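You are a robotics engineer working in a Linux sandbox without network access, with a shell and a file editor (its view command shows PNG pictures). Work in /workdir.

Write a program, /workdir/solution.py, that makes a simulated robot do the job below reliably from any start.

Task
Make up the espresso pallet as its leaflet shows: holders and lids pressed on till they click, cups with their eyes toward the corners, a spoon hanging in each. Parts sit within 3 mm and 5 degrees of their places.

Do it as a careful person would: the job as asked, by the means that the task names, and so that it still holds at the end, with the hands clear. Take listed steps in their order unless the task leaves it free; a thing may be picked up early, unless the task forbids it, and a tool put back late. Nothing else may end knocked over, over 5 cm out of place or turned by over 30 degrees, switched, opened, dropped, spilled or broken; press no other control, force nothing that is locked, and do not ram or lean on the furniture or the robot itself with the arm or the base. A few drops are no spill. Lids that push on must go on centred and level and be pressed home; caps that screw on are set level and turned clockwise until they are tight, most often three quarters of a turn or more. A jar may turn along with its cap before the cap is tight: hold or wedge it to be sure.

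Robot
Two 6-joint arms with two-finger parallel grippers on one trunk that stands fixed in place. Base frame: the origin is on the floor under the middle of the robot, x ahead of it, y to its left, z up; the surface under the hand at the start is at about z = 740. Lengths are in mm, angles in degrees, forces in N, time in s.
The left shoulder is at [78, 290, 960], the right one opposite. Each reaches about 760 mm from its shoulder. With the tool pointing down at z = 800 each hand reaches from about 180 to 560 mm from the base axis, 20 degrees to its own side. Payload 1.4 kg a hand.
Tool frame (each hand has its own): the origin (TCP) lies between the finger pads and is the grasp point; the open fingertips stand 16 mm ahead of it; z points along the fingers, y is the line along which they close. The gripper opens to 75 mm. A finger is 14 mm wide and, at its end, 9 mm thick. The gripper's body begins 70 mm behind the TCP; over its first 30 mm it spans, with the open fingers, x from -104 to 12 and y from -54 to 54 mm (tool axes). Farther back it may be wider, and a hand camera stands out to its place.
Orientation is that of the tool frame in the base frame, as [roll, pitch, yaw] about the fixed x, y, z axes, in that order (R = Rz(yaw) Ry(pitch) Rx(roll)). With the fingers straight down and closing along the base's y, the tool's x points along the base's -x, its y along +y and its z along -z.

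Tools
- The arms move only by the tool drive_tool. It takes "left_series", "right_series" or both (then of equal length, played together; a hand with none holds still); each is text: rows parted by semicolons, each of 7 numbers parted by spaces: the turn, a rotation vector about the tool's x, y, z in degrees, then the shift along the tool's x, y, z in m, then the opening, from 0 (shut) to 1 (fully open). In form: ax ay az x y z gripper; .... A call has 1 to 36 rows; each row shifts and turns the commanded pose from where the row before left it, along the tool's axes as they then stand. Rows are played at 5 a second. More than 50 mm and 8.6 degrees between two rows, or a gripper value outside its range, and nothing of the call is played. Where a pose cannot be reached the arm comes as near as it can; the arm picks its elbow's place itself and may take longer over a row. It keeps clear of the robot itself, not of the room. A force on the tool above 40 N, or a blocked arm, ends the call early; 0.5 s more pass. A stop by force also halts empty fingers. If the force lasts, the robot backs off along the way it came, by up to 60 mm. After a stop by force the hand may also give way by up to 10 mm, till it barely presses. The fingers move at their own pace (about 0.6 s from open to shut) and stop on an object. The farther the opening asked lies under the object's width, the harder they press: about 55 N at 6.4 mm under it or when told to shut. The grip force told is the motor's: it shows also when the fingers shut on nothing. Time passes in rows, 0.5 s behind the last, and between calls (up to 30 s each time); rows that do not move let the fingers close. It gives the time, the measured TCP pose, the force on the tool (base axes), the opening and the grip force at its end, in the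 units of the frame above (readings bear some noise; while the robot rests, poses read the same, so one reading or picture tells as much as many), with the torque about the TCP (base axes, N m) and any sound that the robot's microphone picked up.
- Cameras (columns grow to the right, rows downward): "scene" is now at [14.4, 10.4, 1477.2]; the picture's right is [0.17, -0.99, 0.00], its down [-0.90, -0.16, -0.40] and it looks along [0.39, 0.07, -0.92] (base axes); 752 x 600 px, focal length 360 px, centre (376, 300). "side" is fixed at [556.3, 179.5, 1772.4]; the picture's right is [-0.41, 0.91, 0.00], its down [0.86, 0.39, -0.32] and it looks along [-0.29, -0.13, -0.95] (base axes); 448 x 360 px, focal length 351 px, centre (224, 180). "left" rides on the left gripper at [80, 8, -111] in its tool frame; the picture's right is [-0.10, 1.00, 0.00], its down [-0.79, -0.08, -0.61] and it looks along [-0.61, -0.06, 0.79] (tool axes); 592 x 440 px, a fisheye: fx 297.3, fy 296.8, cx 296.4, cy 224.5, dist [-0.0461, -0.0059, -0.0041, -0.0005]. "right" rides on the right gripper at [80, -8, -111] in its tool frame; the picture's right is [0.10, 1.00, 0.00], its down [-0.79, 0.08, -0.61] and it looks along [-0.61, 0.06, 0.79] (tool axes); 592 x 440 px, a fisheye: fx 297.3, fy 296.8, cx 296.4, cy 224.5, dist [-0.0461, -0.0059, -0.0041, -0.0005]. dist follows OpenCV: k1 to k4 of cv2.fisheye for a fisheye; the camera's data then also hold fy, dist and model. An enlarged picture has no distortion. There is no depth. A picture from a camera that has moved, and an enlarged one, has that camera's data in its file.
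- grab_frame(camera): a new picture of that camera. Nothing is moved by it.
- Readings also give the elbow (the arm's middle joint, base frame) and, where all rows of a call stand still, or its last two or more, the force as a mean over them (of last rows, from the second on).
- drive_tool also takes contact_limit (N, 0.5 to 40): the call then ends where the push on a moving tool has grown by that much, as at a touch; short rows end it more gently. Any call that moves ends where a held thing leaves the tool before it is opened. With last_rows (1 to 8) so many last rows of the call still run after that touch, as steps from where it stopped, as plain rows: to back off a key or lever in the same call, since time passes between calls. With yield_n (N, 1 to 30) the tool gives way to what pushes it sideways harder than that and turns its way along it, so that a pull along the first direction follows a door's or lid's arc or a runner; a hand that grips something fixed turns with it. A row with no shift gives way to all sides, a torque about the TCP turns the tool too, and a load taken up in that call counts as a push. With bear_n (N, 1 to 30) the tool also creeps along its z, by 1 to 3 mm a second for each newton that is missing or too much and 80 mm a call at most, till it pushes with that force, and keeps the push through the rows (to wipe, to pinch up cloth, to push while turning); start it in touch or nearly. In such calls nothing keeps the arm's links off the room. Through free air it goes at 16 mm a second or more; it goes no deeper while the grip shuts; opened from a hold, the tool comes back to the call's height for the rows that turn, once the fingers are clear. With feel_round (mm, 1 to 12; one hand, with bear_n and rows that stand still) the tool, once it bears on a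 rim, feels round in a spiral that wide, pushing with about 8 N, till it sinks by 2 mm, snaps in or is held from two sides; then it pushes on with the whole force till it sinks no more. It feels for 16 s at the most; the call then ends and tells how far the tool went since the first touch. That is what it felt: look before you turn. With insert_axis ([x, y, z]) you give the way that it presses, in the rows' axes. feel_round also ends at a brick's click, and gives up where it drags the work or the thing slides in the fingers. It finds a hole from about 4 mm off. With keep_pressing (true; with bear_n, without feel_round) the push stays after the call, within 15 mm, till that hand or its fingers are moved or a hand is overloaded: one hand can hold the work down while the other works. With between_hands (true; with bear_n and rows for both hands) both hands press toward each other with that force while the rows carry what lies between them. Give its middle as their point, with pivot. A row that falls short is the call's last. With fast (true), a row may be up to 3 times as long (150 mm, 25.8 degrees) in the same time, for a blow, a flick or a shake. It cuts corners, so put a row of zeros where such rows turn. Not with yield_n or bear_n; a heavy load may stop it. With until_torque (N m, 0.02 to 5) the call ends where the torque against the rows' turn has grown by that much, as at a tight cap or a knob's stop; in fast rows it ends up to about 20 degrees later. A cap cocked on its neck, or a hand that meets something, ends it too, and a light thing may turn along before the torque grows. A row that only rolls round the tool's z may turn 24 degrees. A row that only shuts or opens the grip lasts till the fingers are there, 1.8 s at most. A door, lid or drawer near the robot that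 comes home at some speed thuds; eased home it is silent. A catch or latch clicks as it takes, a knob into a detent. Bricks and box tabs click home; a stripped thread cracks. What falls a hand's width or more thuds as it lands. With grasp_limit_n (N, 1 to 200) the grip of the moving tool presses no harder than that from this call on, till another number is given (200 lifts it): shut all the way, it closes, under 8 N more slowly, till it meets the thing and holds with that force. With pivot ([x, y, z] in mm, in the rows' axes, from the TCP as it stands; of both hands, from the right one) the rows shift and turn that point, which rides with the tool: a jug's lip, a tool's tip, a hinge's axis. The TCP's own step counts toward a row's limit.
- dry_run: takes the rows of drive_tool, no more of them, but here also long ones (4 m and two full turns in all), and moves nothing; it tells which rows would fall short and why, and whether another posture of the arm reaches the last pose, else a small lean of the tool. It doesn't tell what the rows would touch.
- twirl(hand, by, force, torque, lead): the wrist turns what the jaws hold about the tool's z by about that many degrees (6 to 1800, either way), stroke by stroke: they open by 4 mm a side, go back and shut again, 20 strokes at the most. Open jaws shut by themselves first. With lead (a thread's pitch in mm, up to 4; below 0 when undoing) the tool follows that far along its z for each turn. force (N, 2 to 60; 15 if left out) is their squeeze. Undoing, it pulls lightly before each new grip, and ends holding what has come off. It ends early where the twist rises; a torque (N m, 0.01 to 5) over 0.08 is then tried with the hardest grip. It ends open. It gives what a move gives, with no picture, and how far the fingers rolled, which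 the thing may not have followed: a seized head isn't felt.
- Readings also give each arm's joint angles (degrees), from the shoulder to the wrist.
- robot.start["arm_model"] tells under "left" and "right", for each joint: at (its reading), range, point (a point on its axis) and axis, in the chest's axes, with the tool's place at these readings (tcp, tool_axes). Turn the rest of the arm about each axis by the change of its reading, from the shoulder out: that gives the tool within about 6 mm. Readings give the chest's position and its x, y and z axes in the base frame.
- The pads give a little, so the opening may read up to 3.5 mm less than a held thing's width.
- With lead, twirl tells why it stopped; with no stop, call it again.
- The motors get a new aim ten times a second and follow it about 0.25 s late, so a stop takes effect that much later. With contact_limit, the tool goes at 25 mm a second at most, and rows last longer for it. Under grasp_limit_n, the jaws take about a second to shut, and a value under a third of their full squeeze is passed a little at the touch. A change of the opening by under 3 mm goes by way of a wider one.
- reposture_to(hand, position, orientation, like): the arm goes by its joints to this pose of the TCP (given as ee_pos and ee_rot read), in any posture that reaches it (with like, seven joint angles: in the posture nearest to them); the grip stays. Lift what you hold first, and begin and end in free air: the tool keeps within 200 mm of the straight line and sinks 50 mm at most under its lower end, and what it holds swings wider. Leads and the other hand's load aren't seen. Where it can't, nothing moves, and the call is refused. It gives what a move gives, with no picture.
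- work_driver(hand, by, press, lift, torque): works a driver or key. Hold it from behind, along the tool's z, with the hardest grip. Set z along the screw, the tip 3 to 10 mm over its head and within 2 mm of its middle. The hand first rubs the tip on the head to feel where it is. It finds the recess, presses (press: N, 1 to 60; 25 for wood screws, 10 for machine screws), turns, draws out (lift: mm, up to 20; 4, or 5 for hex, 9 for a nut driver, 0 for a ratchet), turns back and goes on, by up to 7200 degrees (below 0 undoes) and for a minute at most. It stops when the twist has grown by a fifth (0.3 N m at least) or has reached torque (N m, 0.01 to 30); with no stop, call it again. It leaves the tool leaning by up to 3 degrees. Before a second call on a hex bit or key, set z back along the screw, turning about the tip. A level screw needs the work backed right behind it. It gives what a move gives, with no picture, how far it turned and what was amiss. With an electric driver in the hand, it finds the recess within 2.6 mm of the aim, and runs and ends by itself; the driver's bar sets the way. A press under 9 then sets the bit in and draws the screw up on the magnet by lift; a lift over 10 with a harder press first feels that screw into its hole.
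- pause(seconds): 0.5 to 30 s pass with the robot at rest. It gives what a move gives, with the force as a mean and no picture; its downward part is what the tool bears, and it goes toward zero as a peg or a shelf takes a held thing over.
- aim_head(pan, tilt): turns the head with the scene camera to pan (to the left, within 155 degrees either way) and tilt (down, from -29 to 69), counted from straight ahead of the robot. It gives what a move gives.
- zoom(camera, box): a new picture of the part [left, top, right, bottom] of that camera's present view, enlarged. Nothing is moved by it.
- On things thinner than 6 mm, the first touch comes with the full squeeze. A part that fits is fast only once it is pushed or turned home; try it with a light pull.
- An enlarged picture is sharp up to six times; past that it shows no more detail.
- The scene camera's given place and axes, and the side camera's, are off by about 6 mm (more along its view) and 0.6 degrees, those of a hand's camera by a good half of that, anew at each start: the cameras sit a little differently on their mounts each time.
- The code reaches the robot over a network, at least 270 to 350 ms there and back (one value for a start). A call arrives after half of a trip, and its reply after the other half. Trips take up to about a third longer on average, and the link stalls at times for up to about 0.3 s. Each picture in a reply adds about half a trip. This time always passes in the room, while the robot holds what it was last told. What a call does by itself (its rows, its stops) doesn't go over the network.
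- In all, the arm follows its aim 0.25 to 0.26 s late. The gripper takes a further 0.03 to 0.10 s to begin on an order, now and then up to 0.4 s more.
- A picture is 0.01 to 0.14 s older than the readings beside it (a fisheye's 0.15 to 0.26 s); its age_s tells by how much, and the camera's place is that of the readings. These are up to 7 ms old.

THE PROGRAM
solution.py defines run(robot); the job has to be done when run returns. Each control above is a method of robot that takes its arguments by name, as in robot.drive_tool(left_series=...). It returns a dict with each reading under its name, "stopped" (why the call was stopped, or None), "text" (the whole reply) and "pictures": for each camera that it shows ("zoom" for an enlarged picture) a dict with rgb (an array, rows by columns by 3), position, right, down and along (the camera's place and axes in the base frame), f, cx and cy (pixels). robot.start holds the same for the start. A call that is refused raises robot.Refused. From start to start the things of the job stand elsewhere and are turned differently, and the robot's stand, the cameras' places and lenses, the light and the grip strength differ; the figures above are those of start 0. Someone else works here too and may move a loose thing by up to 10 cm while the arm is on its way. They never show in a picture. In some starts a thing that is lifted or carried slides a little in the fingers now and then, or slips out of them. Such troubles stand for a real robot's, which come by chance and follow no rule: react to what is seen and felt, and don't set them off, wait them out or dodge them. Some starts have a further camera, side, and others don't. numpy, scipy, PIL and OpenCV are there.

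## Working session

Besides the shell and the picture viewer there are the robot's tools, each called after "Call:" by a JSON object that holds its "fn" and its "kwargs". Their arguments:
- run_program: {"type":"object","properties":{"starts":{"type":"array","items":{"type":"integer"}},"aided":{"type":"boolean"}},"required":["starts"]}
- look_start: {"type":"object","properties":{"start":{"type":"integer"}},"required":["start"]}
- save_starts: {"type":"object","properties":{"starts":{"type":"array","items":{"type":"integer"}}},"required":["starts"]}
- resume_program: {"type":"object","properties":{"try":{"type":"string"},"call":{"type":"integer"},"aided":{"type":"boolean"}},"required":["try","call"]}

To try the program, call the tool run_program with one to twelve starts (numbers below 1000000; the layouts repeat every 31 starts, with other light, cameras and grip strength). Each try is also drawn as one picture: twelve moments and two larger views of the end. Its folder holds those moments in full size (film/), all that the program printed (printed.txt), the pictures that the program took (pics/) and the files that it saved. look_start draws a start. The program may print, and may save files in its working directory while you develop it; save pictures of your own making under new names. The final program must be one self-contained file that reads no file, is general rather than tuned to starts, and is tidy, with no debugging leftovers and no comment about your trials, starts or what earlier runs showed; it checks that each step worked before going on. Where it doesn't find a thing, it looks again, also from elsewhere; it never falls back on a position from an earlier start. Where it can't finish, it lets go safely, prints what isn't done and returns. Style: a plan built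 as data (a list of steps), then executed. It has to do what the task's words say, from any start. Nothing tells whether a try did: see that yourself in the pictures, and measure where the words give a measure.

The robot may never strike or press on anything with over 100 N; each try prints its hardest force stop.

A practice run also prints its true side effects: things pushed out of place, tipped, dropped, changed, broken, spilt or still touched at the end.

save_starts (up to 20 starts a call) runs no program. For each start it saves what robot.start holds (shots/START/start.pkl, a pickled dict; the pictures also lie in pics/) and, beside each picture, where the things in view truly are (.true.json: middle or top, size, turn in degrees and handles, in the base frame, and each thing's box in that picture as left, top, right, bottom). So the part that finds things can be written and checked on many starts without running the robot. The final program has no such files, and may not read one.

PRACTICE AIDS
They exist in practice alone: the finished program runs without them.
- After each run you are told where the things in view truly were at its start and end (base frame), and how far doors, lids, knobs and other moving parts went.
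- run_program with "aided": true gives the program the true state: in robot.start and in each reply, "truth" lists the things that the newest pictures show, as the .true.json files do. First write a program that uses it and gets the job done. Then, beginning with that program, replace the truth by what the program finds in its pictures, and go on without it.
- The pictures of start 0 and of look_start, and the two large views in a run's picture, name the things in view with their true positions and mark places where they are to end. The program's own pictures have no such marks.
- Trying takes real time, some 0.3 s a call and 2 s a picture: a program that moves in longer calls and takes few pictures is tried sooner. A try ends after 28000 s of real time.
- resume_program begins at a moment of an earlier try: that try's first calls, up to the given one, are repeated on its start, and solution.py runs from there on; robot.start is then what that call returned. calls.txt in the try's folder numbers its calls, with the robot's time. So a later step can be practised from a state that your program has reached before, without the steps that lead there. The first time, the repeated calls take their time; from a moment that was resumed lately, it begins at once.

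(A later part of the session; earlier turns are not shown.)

```bash
cd /workdir; ls; ls dev src; wc -l src/*; cat src/a_geom.py src/c_parts.py
```

```text
dev
mosaic
pics
runs
shots
solution.py
src
start0
dev:
an1.py
an2.py
body.py
build.py
cam0.py
cam1.py
cup.pkl
e1.py
e2.py
e3.py
e4.py
e5.py
e6.py
e7.py
e_common.py
ed.py
exp_spoon.py
holder.pkl
hooks.py
kin0.py
lf.py
lib.py
lid.pkl
mont.py
mv0.py
ov.py
pl1.py
sh1.py
sh2.py
sh3.py
shape.py
show.py
sm.sh
sv1.py
sv2.py
t_eye.py
t_lean.py
t_lean2.py
t_mock.py
t_plan.py
t_sp.py

src:
a_geom.py
b_vision.py
c_parts.py
d_arm.py
e_find.py
f_bench.py
g_plan.py
h_work.py
i_run.py
  112 src/a_geom.py
  306 src/b_vision.py
  166 src/c_parts.py
  327 src/d_arm.py
  109 src/e_find.py
  127 src/f_bench.py
  266 src/g_plan.py
  382 src/h_work.py
  251 src/i_run.py
 2046 total
"""Makes up the espresso pallet: holders, cups, lids and spoons, in the leaflet's order.

Parts are found by fitting their outlines to the pictures. Every grasp and every placing is
aimed with the hand's own camera from close by, and is checked before the next step begins.
Lengths are in mm, angles in degrees, poses are 4 x 4 matrices in the base frame.
"""
import functools
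import itertools
import math
import re
from dataclasses import dataclass, field, replace

import cv2
import numpy as np
from scipy.optimize import least_squares
from scipy.spatial import ConvexHull
from scipy.spatial.distance import cdist

cv2.setNumThreads(1)
inv = np.linalg.inv
norm = np.linalg.norm
SAME = np.eye(4)


class Trouble(Exception):
    """A step did not work as it should."""


# ---------------------------------------------------------------- poses

def shift(x=0.0, y=0.0, z=0.0):
    pose = SAME.copy()
    pose[:3, 3] = x, y, z
    return pose


def turn(axis, degrees):
    """A turn about the x (0), y (1) or z (2) axis."""
    c, s = math.cos(math.radians(degrees)), math.sin(math.radians(degrees))
    i, j = (axis + 1) % 3, (axis + 2) % 3
    pose = SAME.copy()
    pose[i, i], pose[i, j], pose[j, i], pose[j, j] = c, -s, s, c
    return pose


def standing(x, y, z, yaw=0.0):
    return shift(x, y, z) @ turn(2, yaw)


def from_twist(twist):
    """The pose made of a shift and a rotation vector."""
    pose = shift(*twist[:3])
    pose[:3, :3] = cv2.Rodrigues(np.radians(np.array(twist[3:6], float)))[0]
    return pose


def to_twist(pose):
    r = pose[:3, :3]
    sines = np.array([r[2, 1] - r[1, 2], r[0, 2] - r[2, 0], r[1, 0] - r[0, 1]]) / 2
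    angle = math.atan2(norm(sines), (np.trace(r) - 1) / 2)
    vector = cv2.Rodrigues(r.copy())[0].ravel() if angle > 3 else sines / np.sinc(angle / math.pi)
    return np.r_[pose[:3, 3], np.degrees(vector)]


def between(a, b, share):
    pose = a @ from_twist(to_twist(inv(a) @ b) * share)
    pose[:3, 3] = a[:3, 3] + share * (b[:3, 3] - a[:3, 3])
    return pose


def apply(pose, points):
    return np.asarray(points, float) @ pose[:3, :3].T + pose[:3, 3]


def unit(vectors):
    return vectors / (norm(vectors, axis=-1, keepdims=True) + 1e-12)


def square_to(direction):
    """Two axes at right angles to the direction and to each other."""
    return np.linalg.svd(direction[None])[2][1:]


def wrap(angle, period=360.0):
    return (angle + period / 2) % period - period / 2


def bearing(vector):
    return math.degrees(math.atan2(vector[1], vector[0]))


def yaw_of(pose):
    return bearing(pose[:3, 0])


def tilt_of(pose):
    return math.degrees(math.acos(np.clip(pose[2, 2], -1, 1)))


def apart(a, b):
    """The level distance between two poses."""
    return norm(a[:2, 3] - b[:2, 3])


def raised(pose, height):
    return shift(z=height) @ pose


def levelled(pose, height):
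    return standing(*pose[:2, 3], height, yaw_of(pose))


# ---------------------------------------------------------------- the parts' shapes
# A part's frame lies in the middle of its underside, x toward its eye or tab. A spoon's
# lies in the middle of its bowl, x across the bowl's flat. The plate's lies on its top.

TABLE = 740.0
PLATE_TOP = TABLE + 27.0
STUD = 43.0                         # from the plate's middle lines
HOLDER_FLOOR = 5.0
LID_SEAT = 67.5                     # a lid's lower edge over the cup's foot
EYE = shift(37.1, 0, 64.1)          # the mouth of the slot, in the cup's frame
HANG = 13.3                         # a hanging bowl's middle over the slot's mouth
SPOON_TIP = 66.9                    # under the bowl's middle
RACK_SLOTS = [shift(0, y, 62.0 + HANG) for y in (-57, -19, 19, 57)]
HUNG = EYE @ turn(1, -2) @ shift(z=HANG)        # a spoon, as it is let go
SIGNS = list(itertools.product((1, -1), repeat=2))
CORNERS = [standing(i * STUD, j * STUD, 0, bearing([i, j])) for i, j in SIGNS]     # x toward the corner

HOLDER_RING = placed([Solid(lathe([(28, 0), (28, 11.4)]), 'green', 'holder')])
HOLDER_LINES = placed([Solid(lathe([(22.55, 11.7)]), 'any', 'holder', flat=True),
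                       Solid(lathe([(5.4, HOLDER_FLOOR - 0.4)]), 'any', 'holder', 1, flat=True)])
PRONG = Solid(np.r_[box((22.6, 28), (-2.85, 2.85), (11.3,)), box((22.2,), (-2.85, 2.85), (19.8,)),
                    box((24.6, 26.7), (-2.85, 2.85), (24.7,))], 'green', 'holder', 1.5)
PRONGS = [(PRONG, turn(2, 90 * k)) for k in range(4)]

CUP_BODY = placed([
    Solid(lathe([(19.9, 2), (24.05, 51.9)]), 'blue'),
    Solid(lathe([(24.8, 51.9), (25.8, 64.1)]), 'any', step=3),
    Solid(lathe([(24.85, 64.1), (26, 77.7), (25.7, 78)]), 'any', step=3),
    Solid(lathe([(24.25, 78.1)]), 'dark', flat=True)])
EYE_PLAN = np.r_[box((26.5, 41.3), (-7.9, 7.9), (0,)), box((42.3,), (-6.9, 6.9), (0,))]
CUP_EYE = placed([
    Solid(np.r_[box((22,), (-7.9, 7.9), (51.9, 64.1)), EYE_PLAN + [0, 0, 51.9], EYE_PLAN + [0, 0, 64.1]],
          'any', step=1.2),
    Solid(EYE_PLAN + [0, 0, 64.15], 'any', step=1.2, flat=True),
    Solid(box((34.75, 39.45), (-4.4, 4.4), (64.2,)), 'dark', step=0.8, flat=True)])

LID_BODY = placed([Solid(lathe([(29.45, 0), (29.5, 11), (27.8, 12.9)]), 'blue', 'lid'),
                   Solid(lathe([(26, 11), (26, 14.7)]), 'blue', 'lid')])
LID_TAB = placed([Solid(np.vstack([lathe([(r, 15.9)], x, y * side, 16) for side in (1, -1)
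                                   for r, x, y in ((2.4, -1.55, 2.6), (4.6, 16.35, 0.4))]),
                        'pale', step=0.8, flat=True)])

BOWL = Solid(np.vstack([lathe([(math.cos(a), math.sin(a))], count=16)
                        for a in np.linspace(-1.45, 1.45, 19)]) * [2.5, 9.8, 15.1],
             'any', 'spoon', 1.2)
SHANK, SHANK_END = (
    Solid(np.vstack([box((-0.8, 0.8), (-w, w), (z,)) for w, z in profile]), 'any', 'spoon', step)
    for step, profile in ((1.2, ((1.7, -14), (3.1, -50), (3.2, -57), (2.75, -62.4), (1.3, -66))),
                          (0.3, ((1.9, -64), (0.9, -SPOON_TIP)))))

RACK_FRAME = placed([
    Solid(box((-10.3, 10.3), (-76, 76), (50.2, 62)), 'any', step=5),
    Solid(box((-17.9, 17.9), (-81.9, 81.9), (0, 5.5)), 'any', step=5),
    Solid(box((-31.6, 31.6), (-69.8, 69.8), (-0.5, 4.2)), 'dark', step=5),
    *(Solid(box((-11.6, 11.6), (76.2 * s, 81.9 * s), (5.5, 62)), 'any', step=5) for s in (1, -1))])

PLATE_SHEET = placed([Solid(box((-84.6, 84.6), (-84.6, 84.6), (-0.5, 0)), 'any', step=4)])
STUD_HEAD = Solid(lathe([(5, 0), (5, 3), (3.8, 4)], count=24), 'any', step=1.5)
SCREW_HEAD = Solid(lathe([(3.2, 0), (3, 1.6)], count=16), 'any', step=2)
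PLATE_HEADS = [(head, shift(i * at, j * at)) for i, j in SIGNS
               for head, at in ((STUD_HEAD, STUD), (SCREW_HEAD, 72))]


LEAFLET_SHEET = [(Solid(box((0, 2), (-214, 214), (0, 304)), 'light', step=10), turn(1, 30))]
LEAFLET_STAND = placed([Solid(np.r_[box((-8, 170), (-222, 222), (0,)),
                                    box((146, 170), (-222, 222), (268,))])])
BOARD_EDGE = np.array([150.0, 860.0])                       # x and z; the board carries the arms
BOARD = placed([Solid(box((-80, BOARD_EDGE[0] + 6), (-450, 450), (790, BOARD_EDGE[1])))])


@dataclass(eq=False)
class Kind:
    """What parts of one sort have in common."""
    name: str
    body: list                      # the pieces that show where it is
    marks: list                     # the pieces that show how it is turned
    bulk: list                      # plain shapes round it, to keep clear of
    period: float                   # the turn after which it looks the same
    middle: float                   # the height of its middle
    radius: float                   # of a ball round that middle
    count: int = 4
    foot: float = TABLE             # the height of its frame when it stands on the table
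    width: float = 0.0              # across the grip
    tips: float = 0.0               # how far down the fingertips go to grip it
    force: float = 200.0            # the most that the grip may press with, in N
    rough: list = None              # the pieces to search the bench for, if not the body
    lines: list = ()                # more of its edges, for the last touch to a fit

    def __post_init__(self):
        self.rough = self.rough or self.body
        self.whole = self.body + self.marks + list(self.lines)
        self.marks_alone = silent(self.body) + self.marks
        self.skin = np.vstack([apply(at, solid.points[::1 + len(solid.points) // 70])
                               for solid, at in self.bulk])


HOLDER = Kind('holder', HOLDER_RING, PRONGS, placed([Solid(lathe([(28.5, 0), (28.5, 25)], count=20))]),
              period=90, middle=10, radius=33, width=56, tips=3.7, lines=HOLDER_LINES)
CUP = Kind('cup', CUP_BODY, CUP_EYE,
           placed([Solid(lathe([(20, 0), (26, 60), (26, 78)], count=20)), CUP_EYE[0][0]]),
           period=360, middle=45, radius=50, width=51, tips=57)
LID = Kind('lid', LID_BODY, LID_TAB,
           placed([Solid(lathe([(29.6, 0), (29.6, 11), (26, 14.8), (21, 16)], count=24))]),
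           period=360, middle=8, radius=31, width=59, tips=4)
SPOON = Kind('spoon', placed([BOWL, SHANK, SHANK_END]), [], placed([BOWL, SHANK]), period=180, middle=-26,
             radius=43, width=19, tips=-6.5, force=12, rough=placed([Solid(BOWL.points, 'dark', step=4)]))
RACK = Kind('rack', RACK_FRAME, [], RACK_FRAME, period=180, middle=45, radius=95, count=1,
            rough=RACK_FRAME[:3])
PLATE = Kind('plate', PLATE_SHEET + PLATE_HEADS, [],
             placed([Solid(box(*[np.linspace(-85, 85, 5)] * 2, (-27, -2)))]) + PLATE_HEADS[::2],
             period=90, middle=0, radius=120, count=1, foot=PLATE_TOP, rough=PLATE_SHEET)
LEAFLET = Kind('leaflet', LEAFLET_SHEET, [], LEAFLET_STAND, period=360, middle=130, radius=300, count=1)


class Part:
    """A thing on the bench. It moves with its `base`, a part or an arm, if it has one."""

    def __init__(self, kind, offset=SAME, base=None):
        self.kind, self.offset, self.base = kind, offset, base
        self.seat = offset              # where it was meant to sit on its base
        self.lost = base is None        # its place is not known
        self.fast = False               # it has snapped on its base
        self.handled = False            # a hand has moved it
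        self.marks_seen = False         # its last sighting showed how it is turned
        self.wanted = False             # it is where it belongs

    def rest(self, pose, base):
        self.base, self.lost = base, False
        self.offset = pose if base is None else inv(base.pose) @ pose

    @property
    def pose(self):
        return self.offset if self.base is None else self.base.pose @ self.offset

    @pose.setter
    def pose(self, pose):
        self.rest(pose, self.base)

    @property
    def root(self):
        return self.base.root if isinstance(self.base, Part) else self

    @property
    def middle(self):
        return apply(self.pose, [0, 0, self.kind.middle])


def moved(model, pose):
    return [(solid, pose @ at) for solid, at in model]


def bulk_of(parts):
    return [piece for part in parts for piece in moved(part.kind.bulk, part.pose)]


def gaps(points, solids, enough=30.0):
    """How far each point is from the nearest of the solids, up to `enough`."""
    least = np.full(len(points), enough)
    middles, radii = balls_round(solids)
    nears = cdist(middles, points) < radii[:, None] + enough
    for i in np.flatnonzero(nears.any(1)):
        (solid, at), near = solids[i], nears[i]
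        least[near] = np.minimum(least[near], solid.distance((points[near] - at[:3, 3]) @ at[:3, :3]))
    return least
```

```bash
cd /workdir; cat src/d_arm.py src/g_plan.py
```

```text
# ---------------------------------------------------------------- the arms

SIDES = {'left': 1, 'right': -1}
SHOULDER = np.array([60.0, 300.0, 960.0])
UPPER_ARM, FOREARM, BEND, WRIST = 264.0, 252.24, 13.76, 74.0
WRIST_TO_TCP = np.array([44.2, 0.0, 166.3])
JOINT_RANGES = np.array([[-148, 173], [-88, 118], [BEND + 9, 175], [-88, 88], [2, 178], [-118, 118]])
STIFFNESS = np.array([800, 800, 800, 10, 10, 10])           # of the joints, in N m to the radian
ERROR_SIZES = np.array([1.5, 1.5, 1.5, 3, 3, 3, 12, 10, 4, 0.4, 0.4, 0.4])
VIEW_NOISE = np.array([1.2, 1.2, 1.2, 0.3, 0.3, 0.3])
DOWN = np.diag([-1.0, 1.0, -1.0, 1.0])
CAMERA_AT = np.array([80.0, 0.0, -111.0])
FULL_OPENING = 75.0
TIP = 17.5                          # how far the fingers reach beyond the TCP
FINGER = [(16, -4.5, 6.5, 2.6), (2, -16.2, 7.3, 4.4), (-15, -27.2, 8.7, 6.8),
          (-40, -44, 9.5, 16.6), (-72, -80, 11, 24)]            # z, least x, most x, thickness
PALM = Solid(box((-104, 12), (-58, 58), (-105, -68)))


def finger_pieces(side):
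    rings = [box((x0, x1), (-0.4 * side, (t - 0.4) * side), (z,)) for z, x0, x1, t in FINGER]
    return [Solid(np.r_[a, b], 'dark' if a[0, 2] > -20 else None, 'finger', 1.5)
            for a, b in zip(rings, rings[1:])]


FINGERS = {side: finger_pieces(side) for side in (1, -1)}
FINGER_SKIN = np.vstack([
    box(np.linspace(min(-7, np.interp(-z, [-16, 15, 72], [-4.5, -30, -85])), 7 + (16 - z) / 18, 6),
        (0, np.interp(-z, [-16, 15, 72], [8, 9, 22])), (z,))
    for z in (*np.arange(TIP, -7, -3.5), *np.arange(-7, -72, -7.0))])
HAND_SKIN = np.vstack([
    box(np.linspace(-104, 12, 9), np.linspace(-56, 56, 9), (-70, -100)),
    lathe([(45, z) for z in range(-120, -260, -25)], -44, 0, 14),
    CAMERA_AT + box((-20, 0, 20), (-26, -9, 9, 26), (-25, -5, 15)),
    box((25, 45), (-15, 15), (-115, -140))])


def hand_model(opening):
    return [(solid, shift(y=side * opening / 2)) for side in FINGERS for solid in FINGERS[side]] \
        + placed([PALM])


def hand_skin(opening):
    """Points all over the hand, in the tool's frame."""
    finger = FINGER_SKIN + [0, opening / 2, 0]
    return np.vstack([finger, finger * [1, -1, 1], HAND_SKIN])


def hand_pose(point, heading=0.0, pitch=0.0):
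    """Fingers down, the camera looking toward `heading`; `pitch` points the fingers ahead."""
    return standing(*point, heading) @ turn(1, -pitch) @ DOWN


def heading_of(tool):
    return bearing(tool[:3, 1]) - 90


def forward(side, q):
    return (standing(*SHOULDER * [1, side, 1], -side * q[0]) @ shift(x=20) @ turn(1, q[1])
            @ shift(z=UPPER_ARM) @ turn(1, q[2] - BEND) @ shift(z=FOREARM) @ turn(1, q[3] + BEND)
            @ shift(z=WRIST) @ turn(0, side * (90 - q[4])) @ turn(2, -side * q[5])
            @ shift(*WRIST_TO_TCP))


def inverse(side, pose):
    """The joint angles for a pose of the tool; the elbow is straight where it is too far."""
    x, y, z = pose[:3, 3] - pose[:3, :3] @ WRIST_TO_TCP - SHOULDER * [1, side, 1]
    swing = math.atan2(y, x)
    ahead = math.cos(swing) * pose[0, :3] + math.sin(swing) * pose[1, :3]
    aside = math.cos(swing) * pose[1, :3] - math.sin(swing) * pose[0, :3]
    dip = math.atan2(ahead[2], pose[2, 2]) % (2 * math.pi)
    out, up = math.hypot(x, y) - 20 - WRIST * math.sin(dip), z - WRIST * math.cos(dip)
    cosine = (out ** 2 + up ** 2 - UPPER_ARM ** 2 - FOREARM ** 2) / (2 * UPPER_ARM * FOREARM)
    elbow = math.acos(max(-1, min(1, cosine)))
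    shoulder = math.atan2(out, up) - math.atan2(FOREARM * math.sin(elbow),
                                                UPPER_ARM + FOREARM * math.cos(elbow))
    return np.degrees([-side * swing, shoulder, elbow, dip - shoulder - elbow,
                       side * math.asin(max(-1, min(1, aside[2]))),
                       -side * math.atan2(aside[0], aside[1])]) + [0, 0, BEND, -BEND, 90, 0]


def joint_room(q):
    return np.minimum(q - JOINT_RANGES[:, 0], JOINT_RANGES[:, 1] - q).min()


def body_room(side, pose):
    """How far the hand and wrist keep from the board and from the arm's own foot."""
    balls = apply(pose, [(0, 0, 0), (-44, 0, -85), (-44, 0, -154)])
    board = np.hypot(*np.maximum(balls[:, [0, 2]] - BOARD_EDGE, 0).T) - [20, 90, 115]
    foot = balls - SHOULDER * [1, side, 1]
    foot[:, 2] = np.maximum(foot[:, 2], 0)
    return min(board.min(), (norm(foot, axis=1) - [50, 140, 170]).min())


class Arm:
    """One arm. Poses are true ones: the readings are put right by what calibration found."""

    def __init__(self, robot, name):
        self.robot, self.name, self.side = robot, name, SIDES[name]
        self.errors = np.zeros(12)          # joint offsets, shift of the base, turn of the camera
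        self.heard = ''
        self.take(robot.start)
        self.aim = self.read
        self.trail = SAME                   # from the reading to the aim, in free air
        self.opening = self.width
        self.lens = Picture(robot.start['pictures'][name])
        self.given_mount = inv(self.read) @ self.lens.pose
        self.mount_shift = np.zeros(3)
        self.views = []                     # pairs of a reading and the camera's true pose
        self.load = None

    def take(self, reply):
        roll, pitch, yaw = reply[self.name + '_ee_rot']
        self.read = standing(*reply[self.name + '_ee_pos'], yaw) @ turn(1, pitch) @ turn(0, roll)
        self.width = reply[self.name + '_grip_width']
        self.push = reply[self.name + '_ft_force'][2]
        self.elbow = np.array(reply[self.name + '_elbow'])
        self.listen(reply)

    def listen(self, reply):
        self.heard += ' '.join(re.findall(r'heard: .*', reply.get('text', '')))

    def corrected(self, read, errors):
        nominal = inverse(self.side, read)
        return (shift(*errors[6:9]) @ forward(self.side, nominal + errors[:6])
                @ inv(forward(self.side, nominal)) @ read)

    def mount(self, errors):
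        """The camera in the tool's frame; it is turned about the fingertips, which it sees."""
        return (shift(z=8) @ from_twist([0, 0, 0, *errors[9:]]) @ shift(z=-8)
                @ shift(*self.mount_shift) @ self.given_mount)

    @property
    def pose(self):
        return self.corrected(self.read, self.errors)

    @property
    def heading(self):
        return heading_of(self.pose)

    def joints(self, pose):
        return inverse(self.side, shift(*-self.errors[6:9]) @ pose) - self.errors[:6]

    def as_read(self, pose):
        guess = forward(self.side, self.joints(pose))
        return guess @ inv(self.corrected(guess, self.errors)) @ pose

    def pose_of(self, q):
        return shift(*self.errors[6:9]) @ forward(self.side, q + self.errors[:6])

    def room(self, pose):
        """Degrees left to the nearest end of a joint; below 0 the pose is out of reach."""
        q = self.joints(pose)
        return min(joint_room(q), q[2] + self.errors[2] - JOINT_RANGES[2, 0])

    def body_room(self, pose):
        return body_room(self.side, forward(self.side, self.joints(pose)))

    def nearest(self, pose):
        """Joint angles well within their ranges that come near the pose."""
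        return np.clip(self.joints(pose), JOINT_RANGES[:, 0] + 4, JOINT_RANGES[:, 1] - 4)

    def swing(self, start, end):
        """Poses on the way that the joints take from one pose to another."""
        a, b = self.nearest(start), self.nearest(end)
        return [self.pose_of(q) for q in np.linspace(a, b, 2 + int(abs(b - a).max() / 4))]

    def reaches(self, pose):
        """Asks the robot whether its own body is in the way of that pose."""
        ahead = hand_pose((400, 200 * self.side, 950))
        aims = [self.as_read(p) for p in self.swing(self.pose, ahead)[::6] + [ahead]
                + self.swing(ahead, pose)[::6] + [pose]]
        rows = self.series(aims, 1000, 180)
        text = self.robot.dry_run(**{self.name + '_series': ';'.join(rows)})['text']
        return not re.search(rf'short: row [\d, ]*\b{len(rows)} ', text)

    def series(self, aims, mm, degrees):
        """The rows that lead through the aims."""
        rows, last = [], self.aim
        for aim in aims:
            whole, start = to_twist(inv(last) @ aim), last
            count = max(1, math.ceil(max(norm(whole[:3]) / mm, norm(whole[3:]) / degrees)))
            for i in range(1, count + 1):
                then = between(start, aim, i / count)
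                step, last = to_twist(inv(last) @ then), then
                numbers = [*step[3:], *step[:3] / 1000, min(1, self.opening / FULL_OPENING)]
                rows.append(' '.join(f'{number:.6f}' for number in numbers))
        return rows

    def drive(self, aims, mm=45.0, degrees=8.0, **options):
        """Plays a motion. Returns why it ended early, or None."""
        rows, start = self.series(aims, mm, degrees), self.aim
        self.aim = aims[-1]
        for i in range(0, len(rows), 36):
            try:
                reply = self.robot.drive_tool(**{self.name + '_series': ';'.join(rows[i:i + 36])}, **options)
            except self.robot.Refused as refusal:
                self.aim = self.read
                raise Trouble(f'a motion was refused: {refusal}') from refusal
            self.take(reply)
            reason = reply['stopped'] or ('out of reach' in reply['text'] and 'out of reach')
            if reason and "row's line" in reason:
                line = (self.aim - start)[:3, 3]
                self.aim = between(start, self.aim, (self.read - start)[:3, 3] @ line / (line @ line))
            elif reason:
                self.aim = self.read
            if reason:
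                return reason
        return None

    def go(self, aims, mm=45.0, degrees=8.0):
        """Goes through free air, comes to rest, and notes how far the soft joints trail."""
        near = norm(to_twist(inv(self.aim) @ aims[-1])) < 45
        reason = self.drive(aims + aims[-1:], mm, degrees)
        if reason:
            raise Trouble(f'the {self.name} arm was stopped: {reason}')
        self.trail = between(self.trail, inv(self.read) @ self.aim, 0.5 if near else 1)

    def follow(self, poses):
        self.go([self.as_read(pose) for pose in poses])
        if norm(to_twist(self.trail)) > 8:
            self.aim, self.trail = self.read, SAME
        self.settle(poses[-1], 5, tries=1)

    def aim_for(self, pose):
        return self.as_read(pose) @ self.trail

    @property
    def lag(self):
        """How much farther from its aim the hand is than in free air."""
        return norm((self.aim - self.read @ self.trail)[:3, 3])

    def bear(self, pose, force):
        """Holds the pose and presses the load straight down: each joint aims past it by what it will give."""
        aim = self.aim_for(pose)
        q = inverse(self.side, aim)
        heights = np.array([(forward(self.side, q + d) @ self.load.offset)[2, 3] for d in np.eye(7, 6, -1)])
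        torques = force * (heights[0] - heights[1:]) / 1000 / math.radians(1)
        given = forward(self.side, q + np.degrees(torques / STIFFNESS))
        self.drive([given @ inv(forward(self.side, q)) @ aim] * 2, 8, 2)

    def step_to(self, pose):
        self.go([self.aim_for(pose)], 11, 4)

    def relax(self):
        """Stops pushing on what the hand touches."""
        self.drive([self.aim_for(self.pose)], 6, 2)

    def lift(self, height):
        self.step_to(raised(self.pose, height))

    def settle(self, pose, within, tries=2):
        """Goes to a pose near by, unless it is there."""
        for _ in range(tries):
            miss = to_twist(inv(self.pose) @ pose)
            if max(norm(miss[:3]), norm(miss[3:])) > within:
                self.step_to(pose)

    def wait(self):
        self.take(self.robot.pause(seconds=0.5))

    def grip(self, force):
        self.opening = 0
        self.drive([self.aim], grasp_limit_n=force)

    def open(self, opening):
        self.opening = opening
        self.drive([self.aim])

    def hiders(self):
        """The hand, as it stands in the camera's way."""
        return moved(hand_model(self.width), self.pose)

    def limbs(self):
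        """The whole arm, roughly, as it stands in the head's way."""
        joints = [SHOULDER * [1, self.side, 1], self.elbow, *apply(self.pose, [-WRIST_TO_TCP, (0, 0, -50)])]
        cube = box(*[(-75, 75)] * 3)
        return placed([Solid(np.r_[a + cube, b + cube]) for a, b in zip(joints, joints[1:])])

    def holds(self):
        """Whether the fingers are as far apart as on what they should hold."""
        return self.load is not None and -6 < self.width - self.load.kind.width < 4

    def find_fingers(self, picture):
        """Learns where the camera sits, from the open fingers in its picture."""
        picture.pose = self.mount(self.errors)
        fit = picture.fit(hand_model(self.width), np.eye(4), (4, 4, 4, 0.01, 0.01, 0.01), reach=6)
        picture.pose = self.pose @ inv(fit.pose) @ picture.pose
        return self.mount_shift - fit.pose[:3, 3], fit.score

    def calibrate(self, camera):
        """Takes in one more true pose of the camera, and finds the errors that suit them all."""
        self.views.append((self.read, camera))

        def misses(errors):
            mount = self.mount(errors)
            return np.concatenate([errors / ERROR_SIZES] + [
                to_twist(inv(self.corrected(read, errors)) @ seen @ inv(mount)) / VIEW_NOISE
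                for read, seen in self.views])

        self.errors = least_squares(misses, self.errors, loss='soft_l1', f_scale=2, max_nfev=15).x

    def look(self, points=None, size=0.0):
        """A picture of the hand's camera: all of it, or enlarged round the points."""
        self.lens.pose = self.pose @ self.mount(self.errors)
        frame = None if points is None else frame_round(self.lens, points, size)
        if frame and frame[2] - frame[0] < 400:
            reply, name = self.robot.zoom(camera=self.name, box=frame), 'zoom'
        else:
            reply, name = self.robot.grab_frame(camera=self.name), self.name
        self.listen(reply)
        picture = Picture(reply['pictures'][name])
        self.read = picture.pose @ inv(self.given_mount)
        picture.pose = self.pose @ self.mount(self.errors)
        return picture


def frame_round(picture, points, size):
    """The square of the picture that shows the points with `size` mm to spare."""
    points = np.atleast_2d(points)
    pixels = picture.project(points)
    half = np.ptp(pixels, axis=0).max() / 2 + size * picture.scale_at(points.mean(0))
    half = np.clip(half, 50, picture.size.min() / 2)
    middle = np.clip((pixels.min(0) + pixels.max(0)) / 2, half, picture.size - half)
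    return [int(value) for value in (*(middle - half), *(middle + half))]


# ---------------------------------------------------------------- grasps and ways

HOVER = 36.0                        # the hand looks from this far over a grasp
PITCHES = (0, 8, -8, 16, -16, 24, -24, 31, 38, 45, 49, 53)
LOOKOUT = shift(x=-15, z=-115)      # the tool, from the middle of a thing that it looks over
LIFTS = {HOLDER: 30.0, CUP: 42.0, LID: 32.0, SPOON: 82.0}       # to come clear of a seat
DROPS = (2, 8, 15, 22, 29)          # a spoon is let go this far over its seat
SAFE = 20.0                         # kept from all things on the way


@functools.cache
def grasps_of(kind):
    """The tool's poses in a part's frame that hold it between the fingertips: (cost, pose)."""
    grasps = []
    for heading, pitch in itertools.product(range(0, 360, 180 if kind is SPOON else 15), PITCHES):
        cost, tool = abs(pitch - 4) / 14, hand_pose((0, 0, 0), heading, pitch)
        if kind is SPOON:
            grasps += [(cost, tool @ shift(aside, 0, -TIP - kind.tips)) for aside in (-2.5 - max(0, pitch) / 25, 2.5)]
        elif {CUP: abs(wrap(heading, 180)) <= 45, HOLDER: abs(wrap(heading, 90)) != 30}.get(kind, True):
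            grasps.append((cost + 3 * (kind is CUP and abs(wrap(heading)) < 90),
                           raised(tool, kind.tips) @ shift(-1 - 8 * math.sin(math.radians(pitch)), 0, -TIP)))
    return grasps


def opening_for(kind):
    return min(FULL_OPENING, kind.width + (9 if kind is SPOON else 18))


def loose_opening(kind):
    return kind.width + (6 if kind is SPOON else 10)


def nearby(solids, pose):
    return [(solid, at) for solid, at in solids
            if norm(apply(at, solid.middle)[:2] - pose[:2, 3]) < solid.radius + 260]


@dataclass
class Move:
    """One arm takes a part with this grasp, and sets it at `offset` on `base`."""
    arm: Arm
    part: Part
    grasp: np.ndarray               # the tool in the part's frame
    base: Part
    offset: np.ndarray
    drop: float = 0.0               # how far over its seat it is let go
    cost: float = 0.0

    @property
    def goal(self):
        return self.offset if self.base is None else self.base.pose @ self.offset

    def tools(self):
        """Where the tool is to take the part, and where it is to leave it."""
        return self.part.pose @ self.grasp, raised(self.goal, self.drop) @ self.grasp


class Planner:
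    """Chooses arms, grasps and ways that keep clear of the bench's things."""

    def __init__(self, bench, arms):
        self.bench, self.arms = bench, arms
        self.shunned = []           # (arm, tool pose, cost) where something did not work

    def strain(self, arm, tool, lift):
        """How awkward it is to hold the tool there and to lift it; inf where it cannot."""
        room = arm.room(tool)
        if room > 4:
            room = min(room, arm.room(raised(tool, lift)) + 2)
        body = arm.body_room(tool) if room > 4 else -np.inf
        if body < -8:
            return np.inf
        return 20 / room + max(0, 20 - body) / 8 + sum(
            cost for other, pose, cost in self.shunned if other is arm and norm(to_twist(inv(pose) @ tool)) < 12)

    @staticmethod
    def blindness(kind, base, goal, tool):
        """How ill the hand's camera shows a seat from there: at a slant, or from behind the lid."""
        pitch = math.degrees(math.asin(-tool[2, 0]))
        if base is None:
            return 0
        if kind is not SPOON:
            return max(0, pitch - 31) / 3
        if base.kind is CUP and tool[:3, 1] @ goal[:3, 1] > 0:
            return 1 + max(0, pitch) ** 2 / 70 if pitch < 28 else np.inf
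        return 0

    def squeeze(self, kind, tool, opening, solids):
        """How tight it is for the hand there; inf where it would touch something."""
        skin = np.r_[hand_skin(opening), hand_skin(kind.width)[:2 * len(FINGER_SKIN) * (kind is SPOON)]]
        points, near = apply(raised(tool, 0 if kind is SPOON else 5), skin), skin[:, 2] > -25
        gap = gaps(points, solids, 20.0)
        least = min(gap[near].min() + (1.7 if kind is SPOON else 0), gap[~near].min() - 5,
                    points[~near, 2].min() - TABLE - 5)
        return 8 / least if least > 2.5 else np.inf

    def grasps(self, kind, start, solids):
        """The ways to take a part that stands at `start`: (cost, arm, grasp), best first."""
        found = []
        solids = nearby(solids, start) + moved(kind.bulk[1:] if kind is CUP else [], start)
        for arm, (cost, grasp) in itertools.product(self.arms, grasps_of(kind)):
            cost += self.strain(arm, start @ grasp, max(HOVER, LIFTS[kind]))
            if cost < np.inf:
                cost += self.squeeze(kind, start @ grasp, opening_for(kind), solids)
            if cost < np.inf:
                found.append((cost, arm, grasp))
        return sorted(found, key=lambda item: item[0])

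    def best_move(self, part, grasps, base, offset, solids, limit=np.inf):
        """The best move of a part to a place with one of the grasps, or None."""
        kind, best = part.kind, None
        goal = offset if base is None else base.pose @ offset
        solids = nearby(solids, goal)
        for (first, arm, grasp), angle in itertools.product(grasps, range(0, 360, kind.period)):
            if first + 1 >= limit:
                break
            tool = goal @ turn(2, angle) @ grasp
            cost = first + self.blindness(kind, base, goal, tool) + self.strain(arm, tool, LIFTS[kind])
            for drop in DROPS if kind is SPOON else (0,):
                total = cost + (4 + drop / 8 if drop > DROPS[0] else 0)
                if total + 0.5 < limit:
                    total += self.squeeze(kind, raised(tool, drop), loose_opening(kind), solids)
                    if total < limit:
                        limit, best = total, Move(arm, part, grasp, base, offset @ turn(2, angle), drop, total)
        return best

    def best_shove(self, handles, motion):
        """The best move that takes one of the handles through a small level motion, or None."""
        moves = [Move(arm, handle, grasp, None, motion @ handle.pose, 0,
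                      cost + self.strain(arm, motion @ handle.pose @ grasp, HOVER)) for handle in handles
                 for cost, arm, grasp in self.grasps(handle.kind, handle.pose, self.bench.obstacles(handle))]
        return min((move for move in moves if move.cost < np.inf), key=lambda move: move.cost, default=None)

    def plate_shift(self):
        """The shift that the plate needs for its cups' eyes to be clear of the robot's board, or None."""
        bench, plate = self.bench, self.bench.plate
        lack = BOARD_EDGE[0] + 50 - min((plate.pose @ corner @ EYE)[0, 3] for corner in CORNERS)
        others = [part for part in bench.parts if part.root is not plate]
        shifts = (turn(2, swing) @ shift(x=length) @ turn(2, -swing)
                  for length in np.arange(min(lack, 42), 12, -5) for swing in (0, 20, -20))
        return next((motion for motion in shifts if bench.room_for(PLATE, motion @ plate.pose, others) > 8), None)

    def clearings(self, part):
        """Free places on the table, within easy reach."""
        bench = self.bench
        spots = grid(700, 25) + [0, 0, TABLE]
        spots = spots[(spots @ bench.table[:, :3].T + bench.table[:, 3]).max(1) < 0]
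        room = gaps(spots + [0, 0, 12], bench.obstacles(part), 85.0)
        reach = np.hypot(spots[:, 0] - SHOULDER[0], abs(spots[:, 1]) - SHOULDER[1])
        awkward = abs(reach - 370) / 4 + abs(spots[:, 1]) / 20 - room
        chosen = []
        for i in np.argsort(awkward):
            if room[i] > part.kind.radius + 14 and spots[i, 0] > 260 and len(chosen) < 6 \
                    and all(norm(spots[i] - other) > 60 for other in chosen):
                chosen.append(spots[i])
        return chosen

    def rests(self, part):
        """Places where the part may be set down on its way: (base, offset)."""
        if part.kind is SPOON:
            slots = [(cup, HUNG) for cup in self.bench.all_of(CUP)]
            slots = [(rack, slot) for rack in self.bench.all_of(RACK) for slot in RACK_SLOTS] + slots
            return [(base, slot) for base, slot in slots
                    if all(apart(base.pose @ slot, spoon.pose) > 15 for spoon in self.bench.all_of(SPOON))]
        return [(None, standing(*spot, yaw)) for spot in self.clearings(part)
                for yaw in np.arange(0, part.kind.period, 30)]

    def hardship(self, parts, goal, solids):
        """How hard it would be to bring the parts straight to the goal, all told."""
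        moves = [self.best_move(part, self.grasps(part.kind, part.pose, solids), None, goal, solids)
                 for part in parts]
        return sum(move.cost if move else 100 for move in moves)

    def next_move(self, parts, base, offset):
        """The move that brings one of the parts to the place, or else nearer to it."""
        best, least, grasps = None, np.inf, {}
        for part in parts:
            solids = self.bench.obstacles(part)
            grasps[part] = self.grasps(part.kind, part.pose, solids)
            best = self.best_move(part, grasps[part], base, offset, solids, least) or best
            least = best.cost if best else least
        if least < 11 or (best and apart(best.part.pose, best.goal) < 15):
            return best
        part = min(parts, key=lambda p: grasps[p][0][0] if grasps[p] else np.inf)
        solids = self.bench.obstacles(part)
        for rest in self.rests(part):
            move = self.best_move(part, grasps[part], *rest, solids, least - 6)
            onward = move and self.best_move(part, self.grasps(part.kind, move.goal, solids), base, offset,
                                             solids, least - move.cost - 3)
            if onward:
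                best, least = move, move.cost + onward.cost + 3
            if least < 13:
                break
        return best

    def lookouts(self, arms, part, heading=None):
        """Poses high over the part, best first and each from another side: (arm, pose).

        They show a cup's eye; a spoon is seen aslant from outside, which shows its lean both ways.
        """
        cup = next((p for p in (part, part.base) if p and p.kind is CUP), None)
        hung = any(member.kind is SPOON for member in self.bench.group_of(part))
        solids, skin = nearby(self.bench.obstacles(), part.pose), hand_skin(FULL_OPENING)
        views, taken = [], []
        for arm, swing, pitch in itertools.product(arms, range(-180, 180, 15), (-10, 0, 12, 25, 40, 55)):
            facing = swing + (arm.heading if heading is None else heading)
            tool = hand_pose(part.middle, facing, pitch) @ LOOKOUT
            tool = raised(tool, max(0, TABLE + 125 - tool[2, 3]))
            cost = abs(swing) / 70 + abs(pitch - 25 * hung) / 15 + min(apart(arm.pose, tool), 300) / 100
            if cup:
                behind = math.cos(math.radians(facing - yaw_of(cup.pose)))
                cost += max(14 * (behind + 0.6), -3 * (behind + 0.6)) if hung \
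                    else max(0, behind - 0.2) * (4 + pitch / 6)
            views.append((cost + self.strain(arm, tool, 0), facing, arm, tool))
        for cost, facing, arm, tool in sorted(views, key=lambda view: view[0]):
            if cost < np.inf and all(abs(wrap(facing - other)) > 40 for other in taken) \
                    and gaps(apply(tool, skin), solids).min() > 12:
                taken.append(facing)
                yield arm, tool

    def overlook(self, arm, point, heading, pitch=0.0):
        """A pose well over all things that the arm can reach, as near as may be to the one asked for."""
        solids, skin = self.bench.obstacles(), hand_skin(FULL_OPENING)
        for lean, swing in sorted(itertools.product((0, -10, 10, 20, 30), (0, -25, 25, -50, 50)), key=norm):
            tool = standing(*point[:2], TABLE, heading + swing) @ turn(1, -lean) \
                @ hand_pose((0, 0, point[2] - TABLE), 0, pitch)
            if self.strain(arm, tool, 0) < np.inf and gaps(apply(tool, skin), solids, 50.0).min() > 40:
                return tool
        return None

    def way(self, arm, goal):
        """Poses that lead up, across and down to the goal."""
        start, load = arm.pose, arm.load
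        skin = hand_skin(max(arm.opening, arm.width))
        if load:
            skin = np.vstack([skin, apply(load.offset, load.kind.skin)])
        solids = self.bench.obstacles(load)

        def gap(pose):
            points = apply(pose, skin)
            return min(gaps(points, solids).min(), points[:, 2].min() - TABLE, arm.body_room(pose) + 5)

        ways = []
        for height in min(start[2, 3], goal[2, 3]) + np.array([0, 25, 50, 80, 110, 150, 190]):
            for inward in (0, 1):
                tops = [raised(pose, max(0, height - pose[2, 3])) for pose in (start, goal)]
                across = arm.swing(*tops)
                if inward:
                    middle = hand_pose((330, np.mean([top[1, 3] for top in tops]), height), -20 * arm.side)
                    across = arm.swing(tops[0], middle) + arm.swing(middle, tops[1])
                least = min(gap(pose) for pose in across)
                up = [between(start, across[0], share) for share in (0.3, 0.6, 1)]
                down = [between(across[-1], goal, share) for share in (0.4, 0.7, 1)]
                for end, poses in ((start, up), (goal, down)):
                    tightest = min(gap(pose) for pose in poses)
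                    if tightest < min(gap(end), SAFE) - 4:
                        least = min(least, tightest)
                ways.append((least, up + across + across[-1:] + down))
                if least >= SAFE:
                    return ways[-1][1]
        least, poses = max(ways, key=lambda item: item[0])
        if least < 4:
            raise Trouble(f'no clear way for the {arm.name} arm')
        return poses
```

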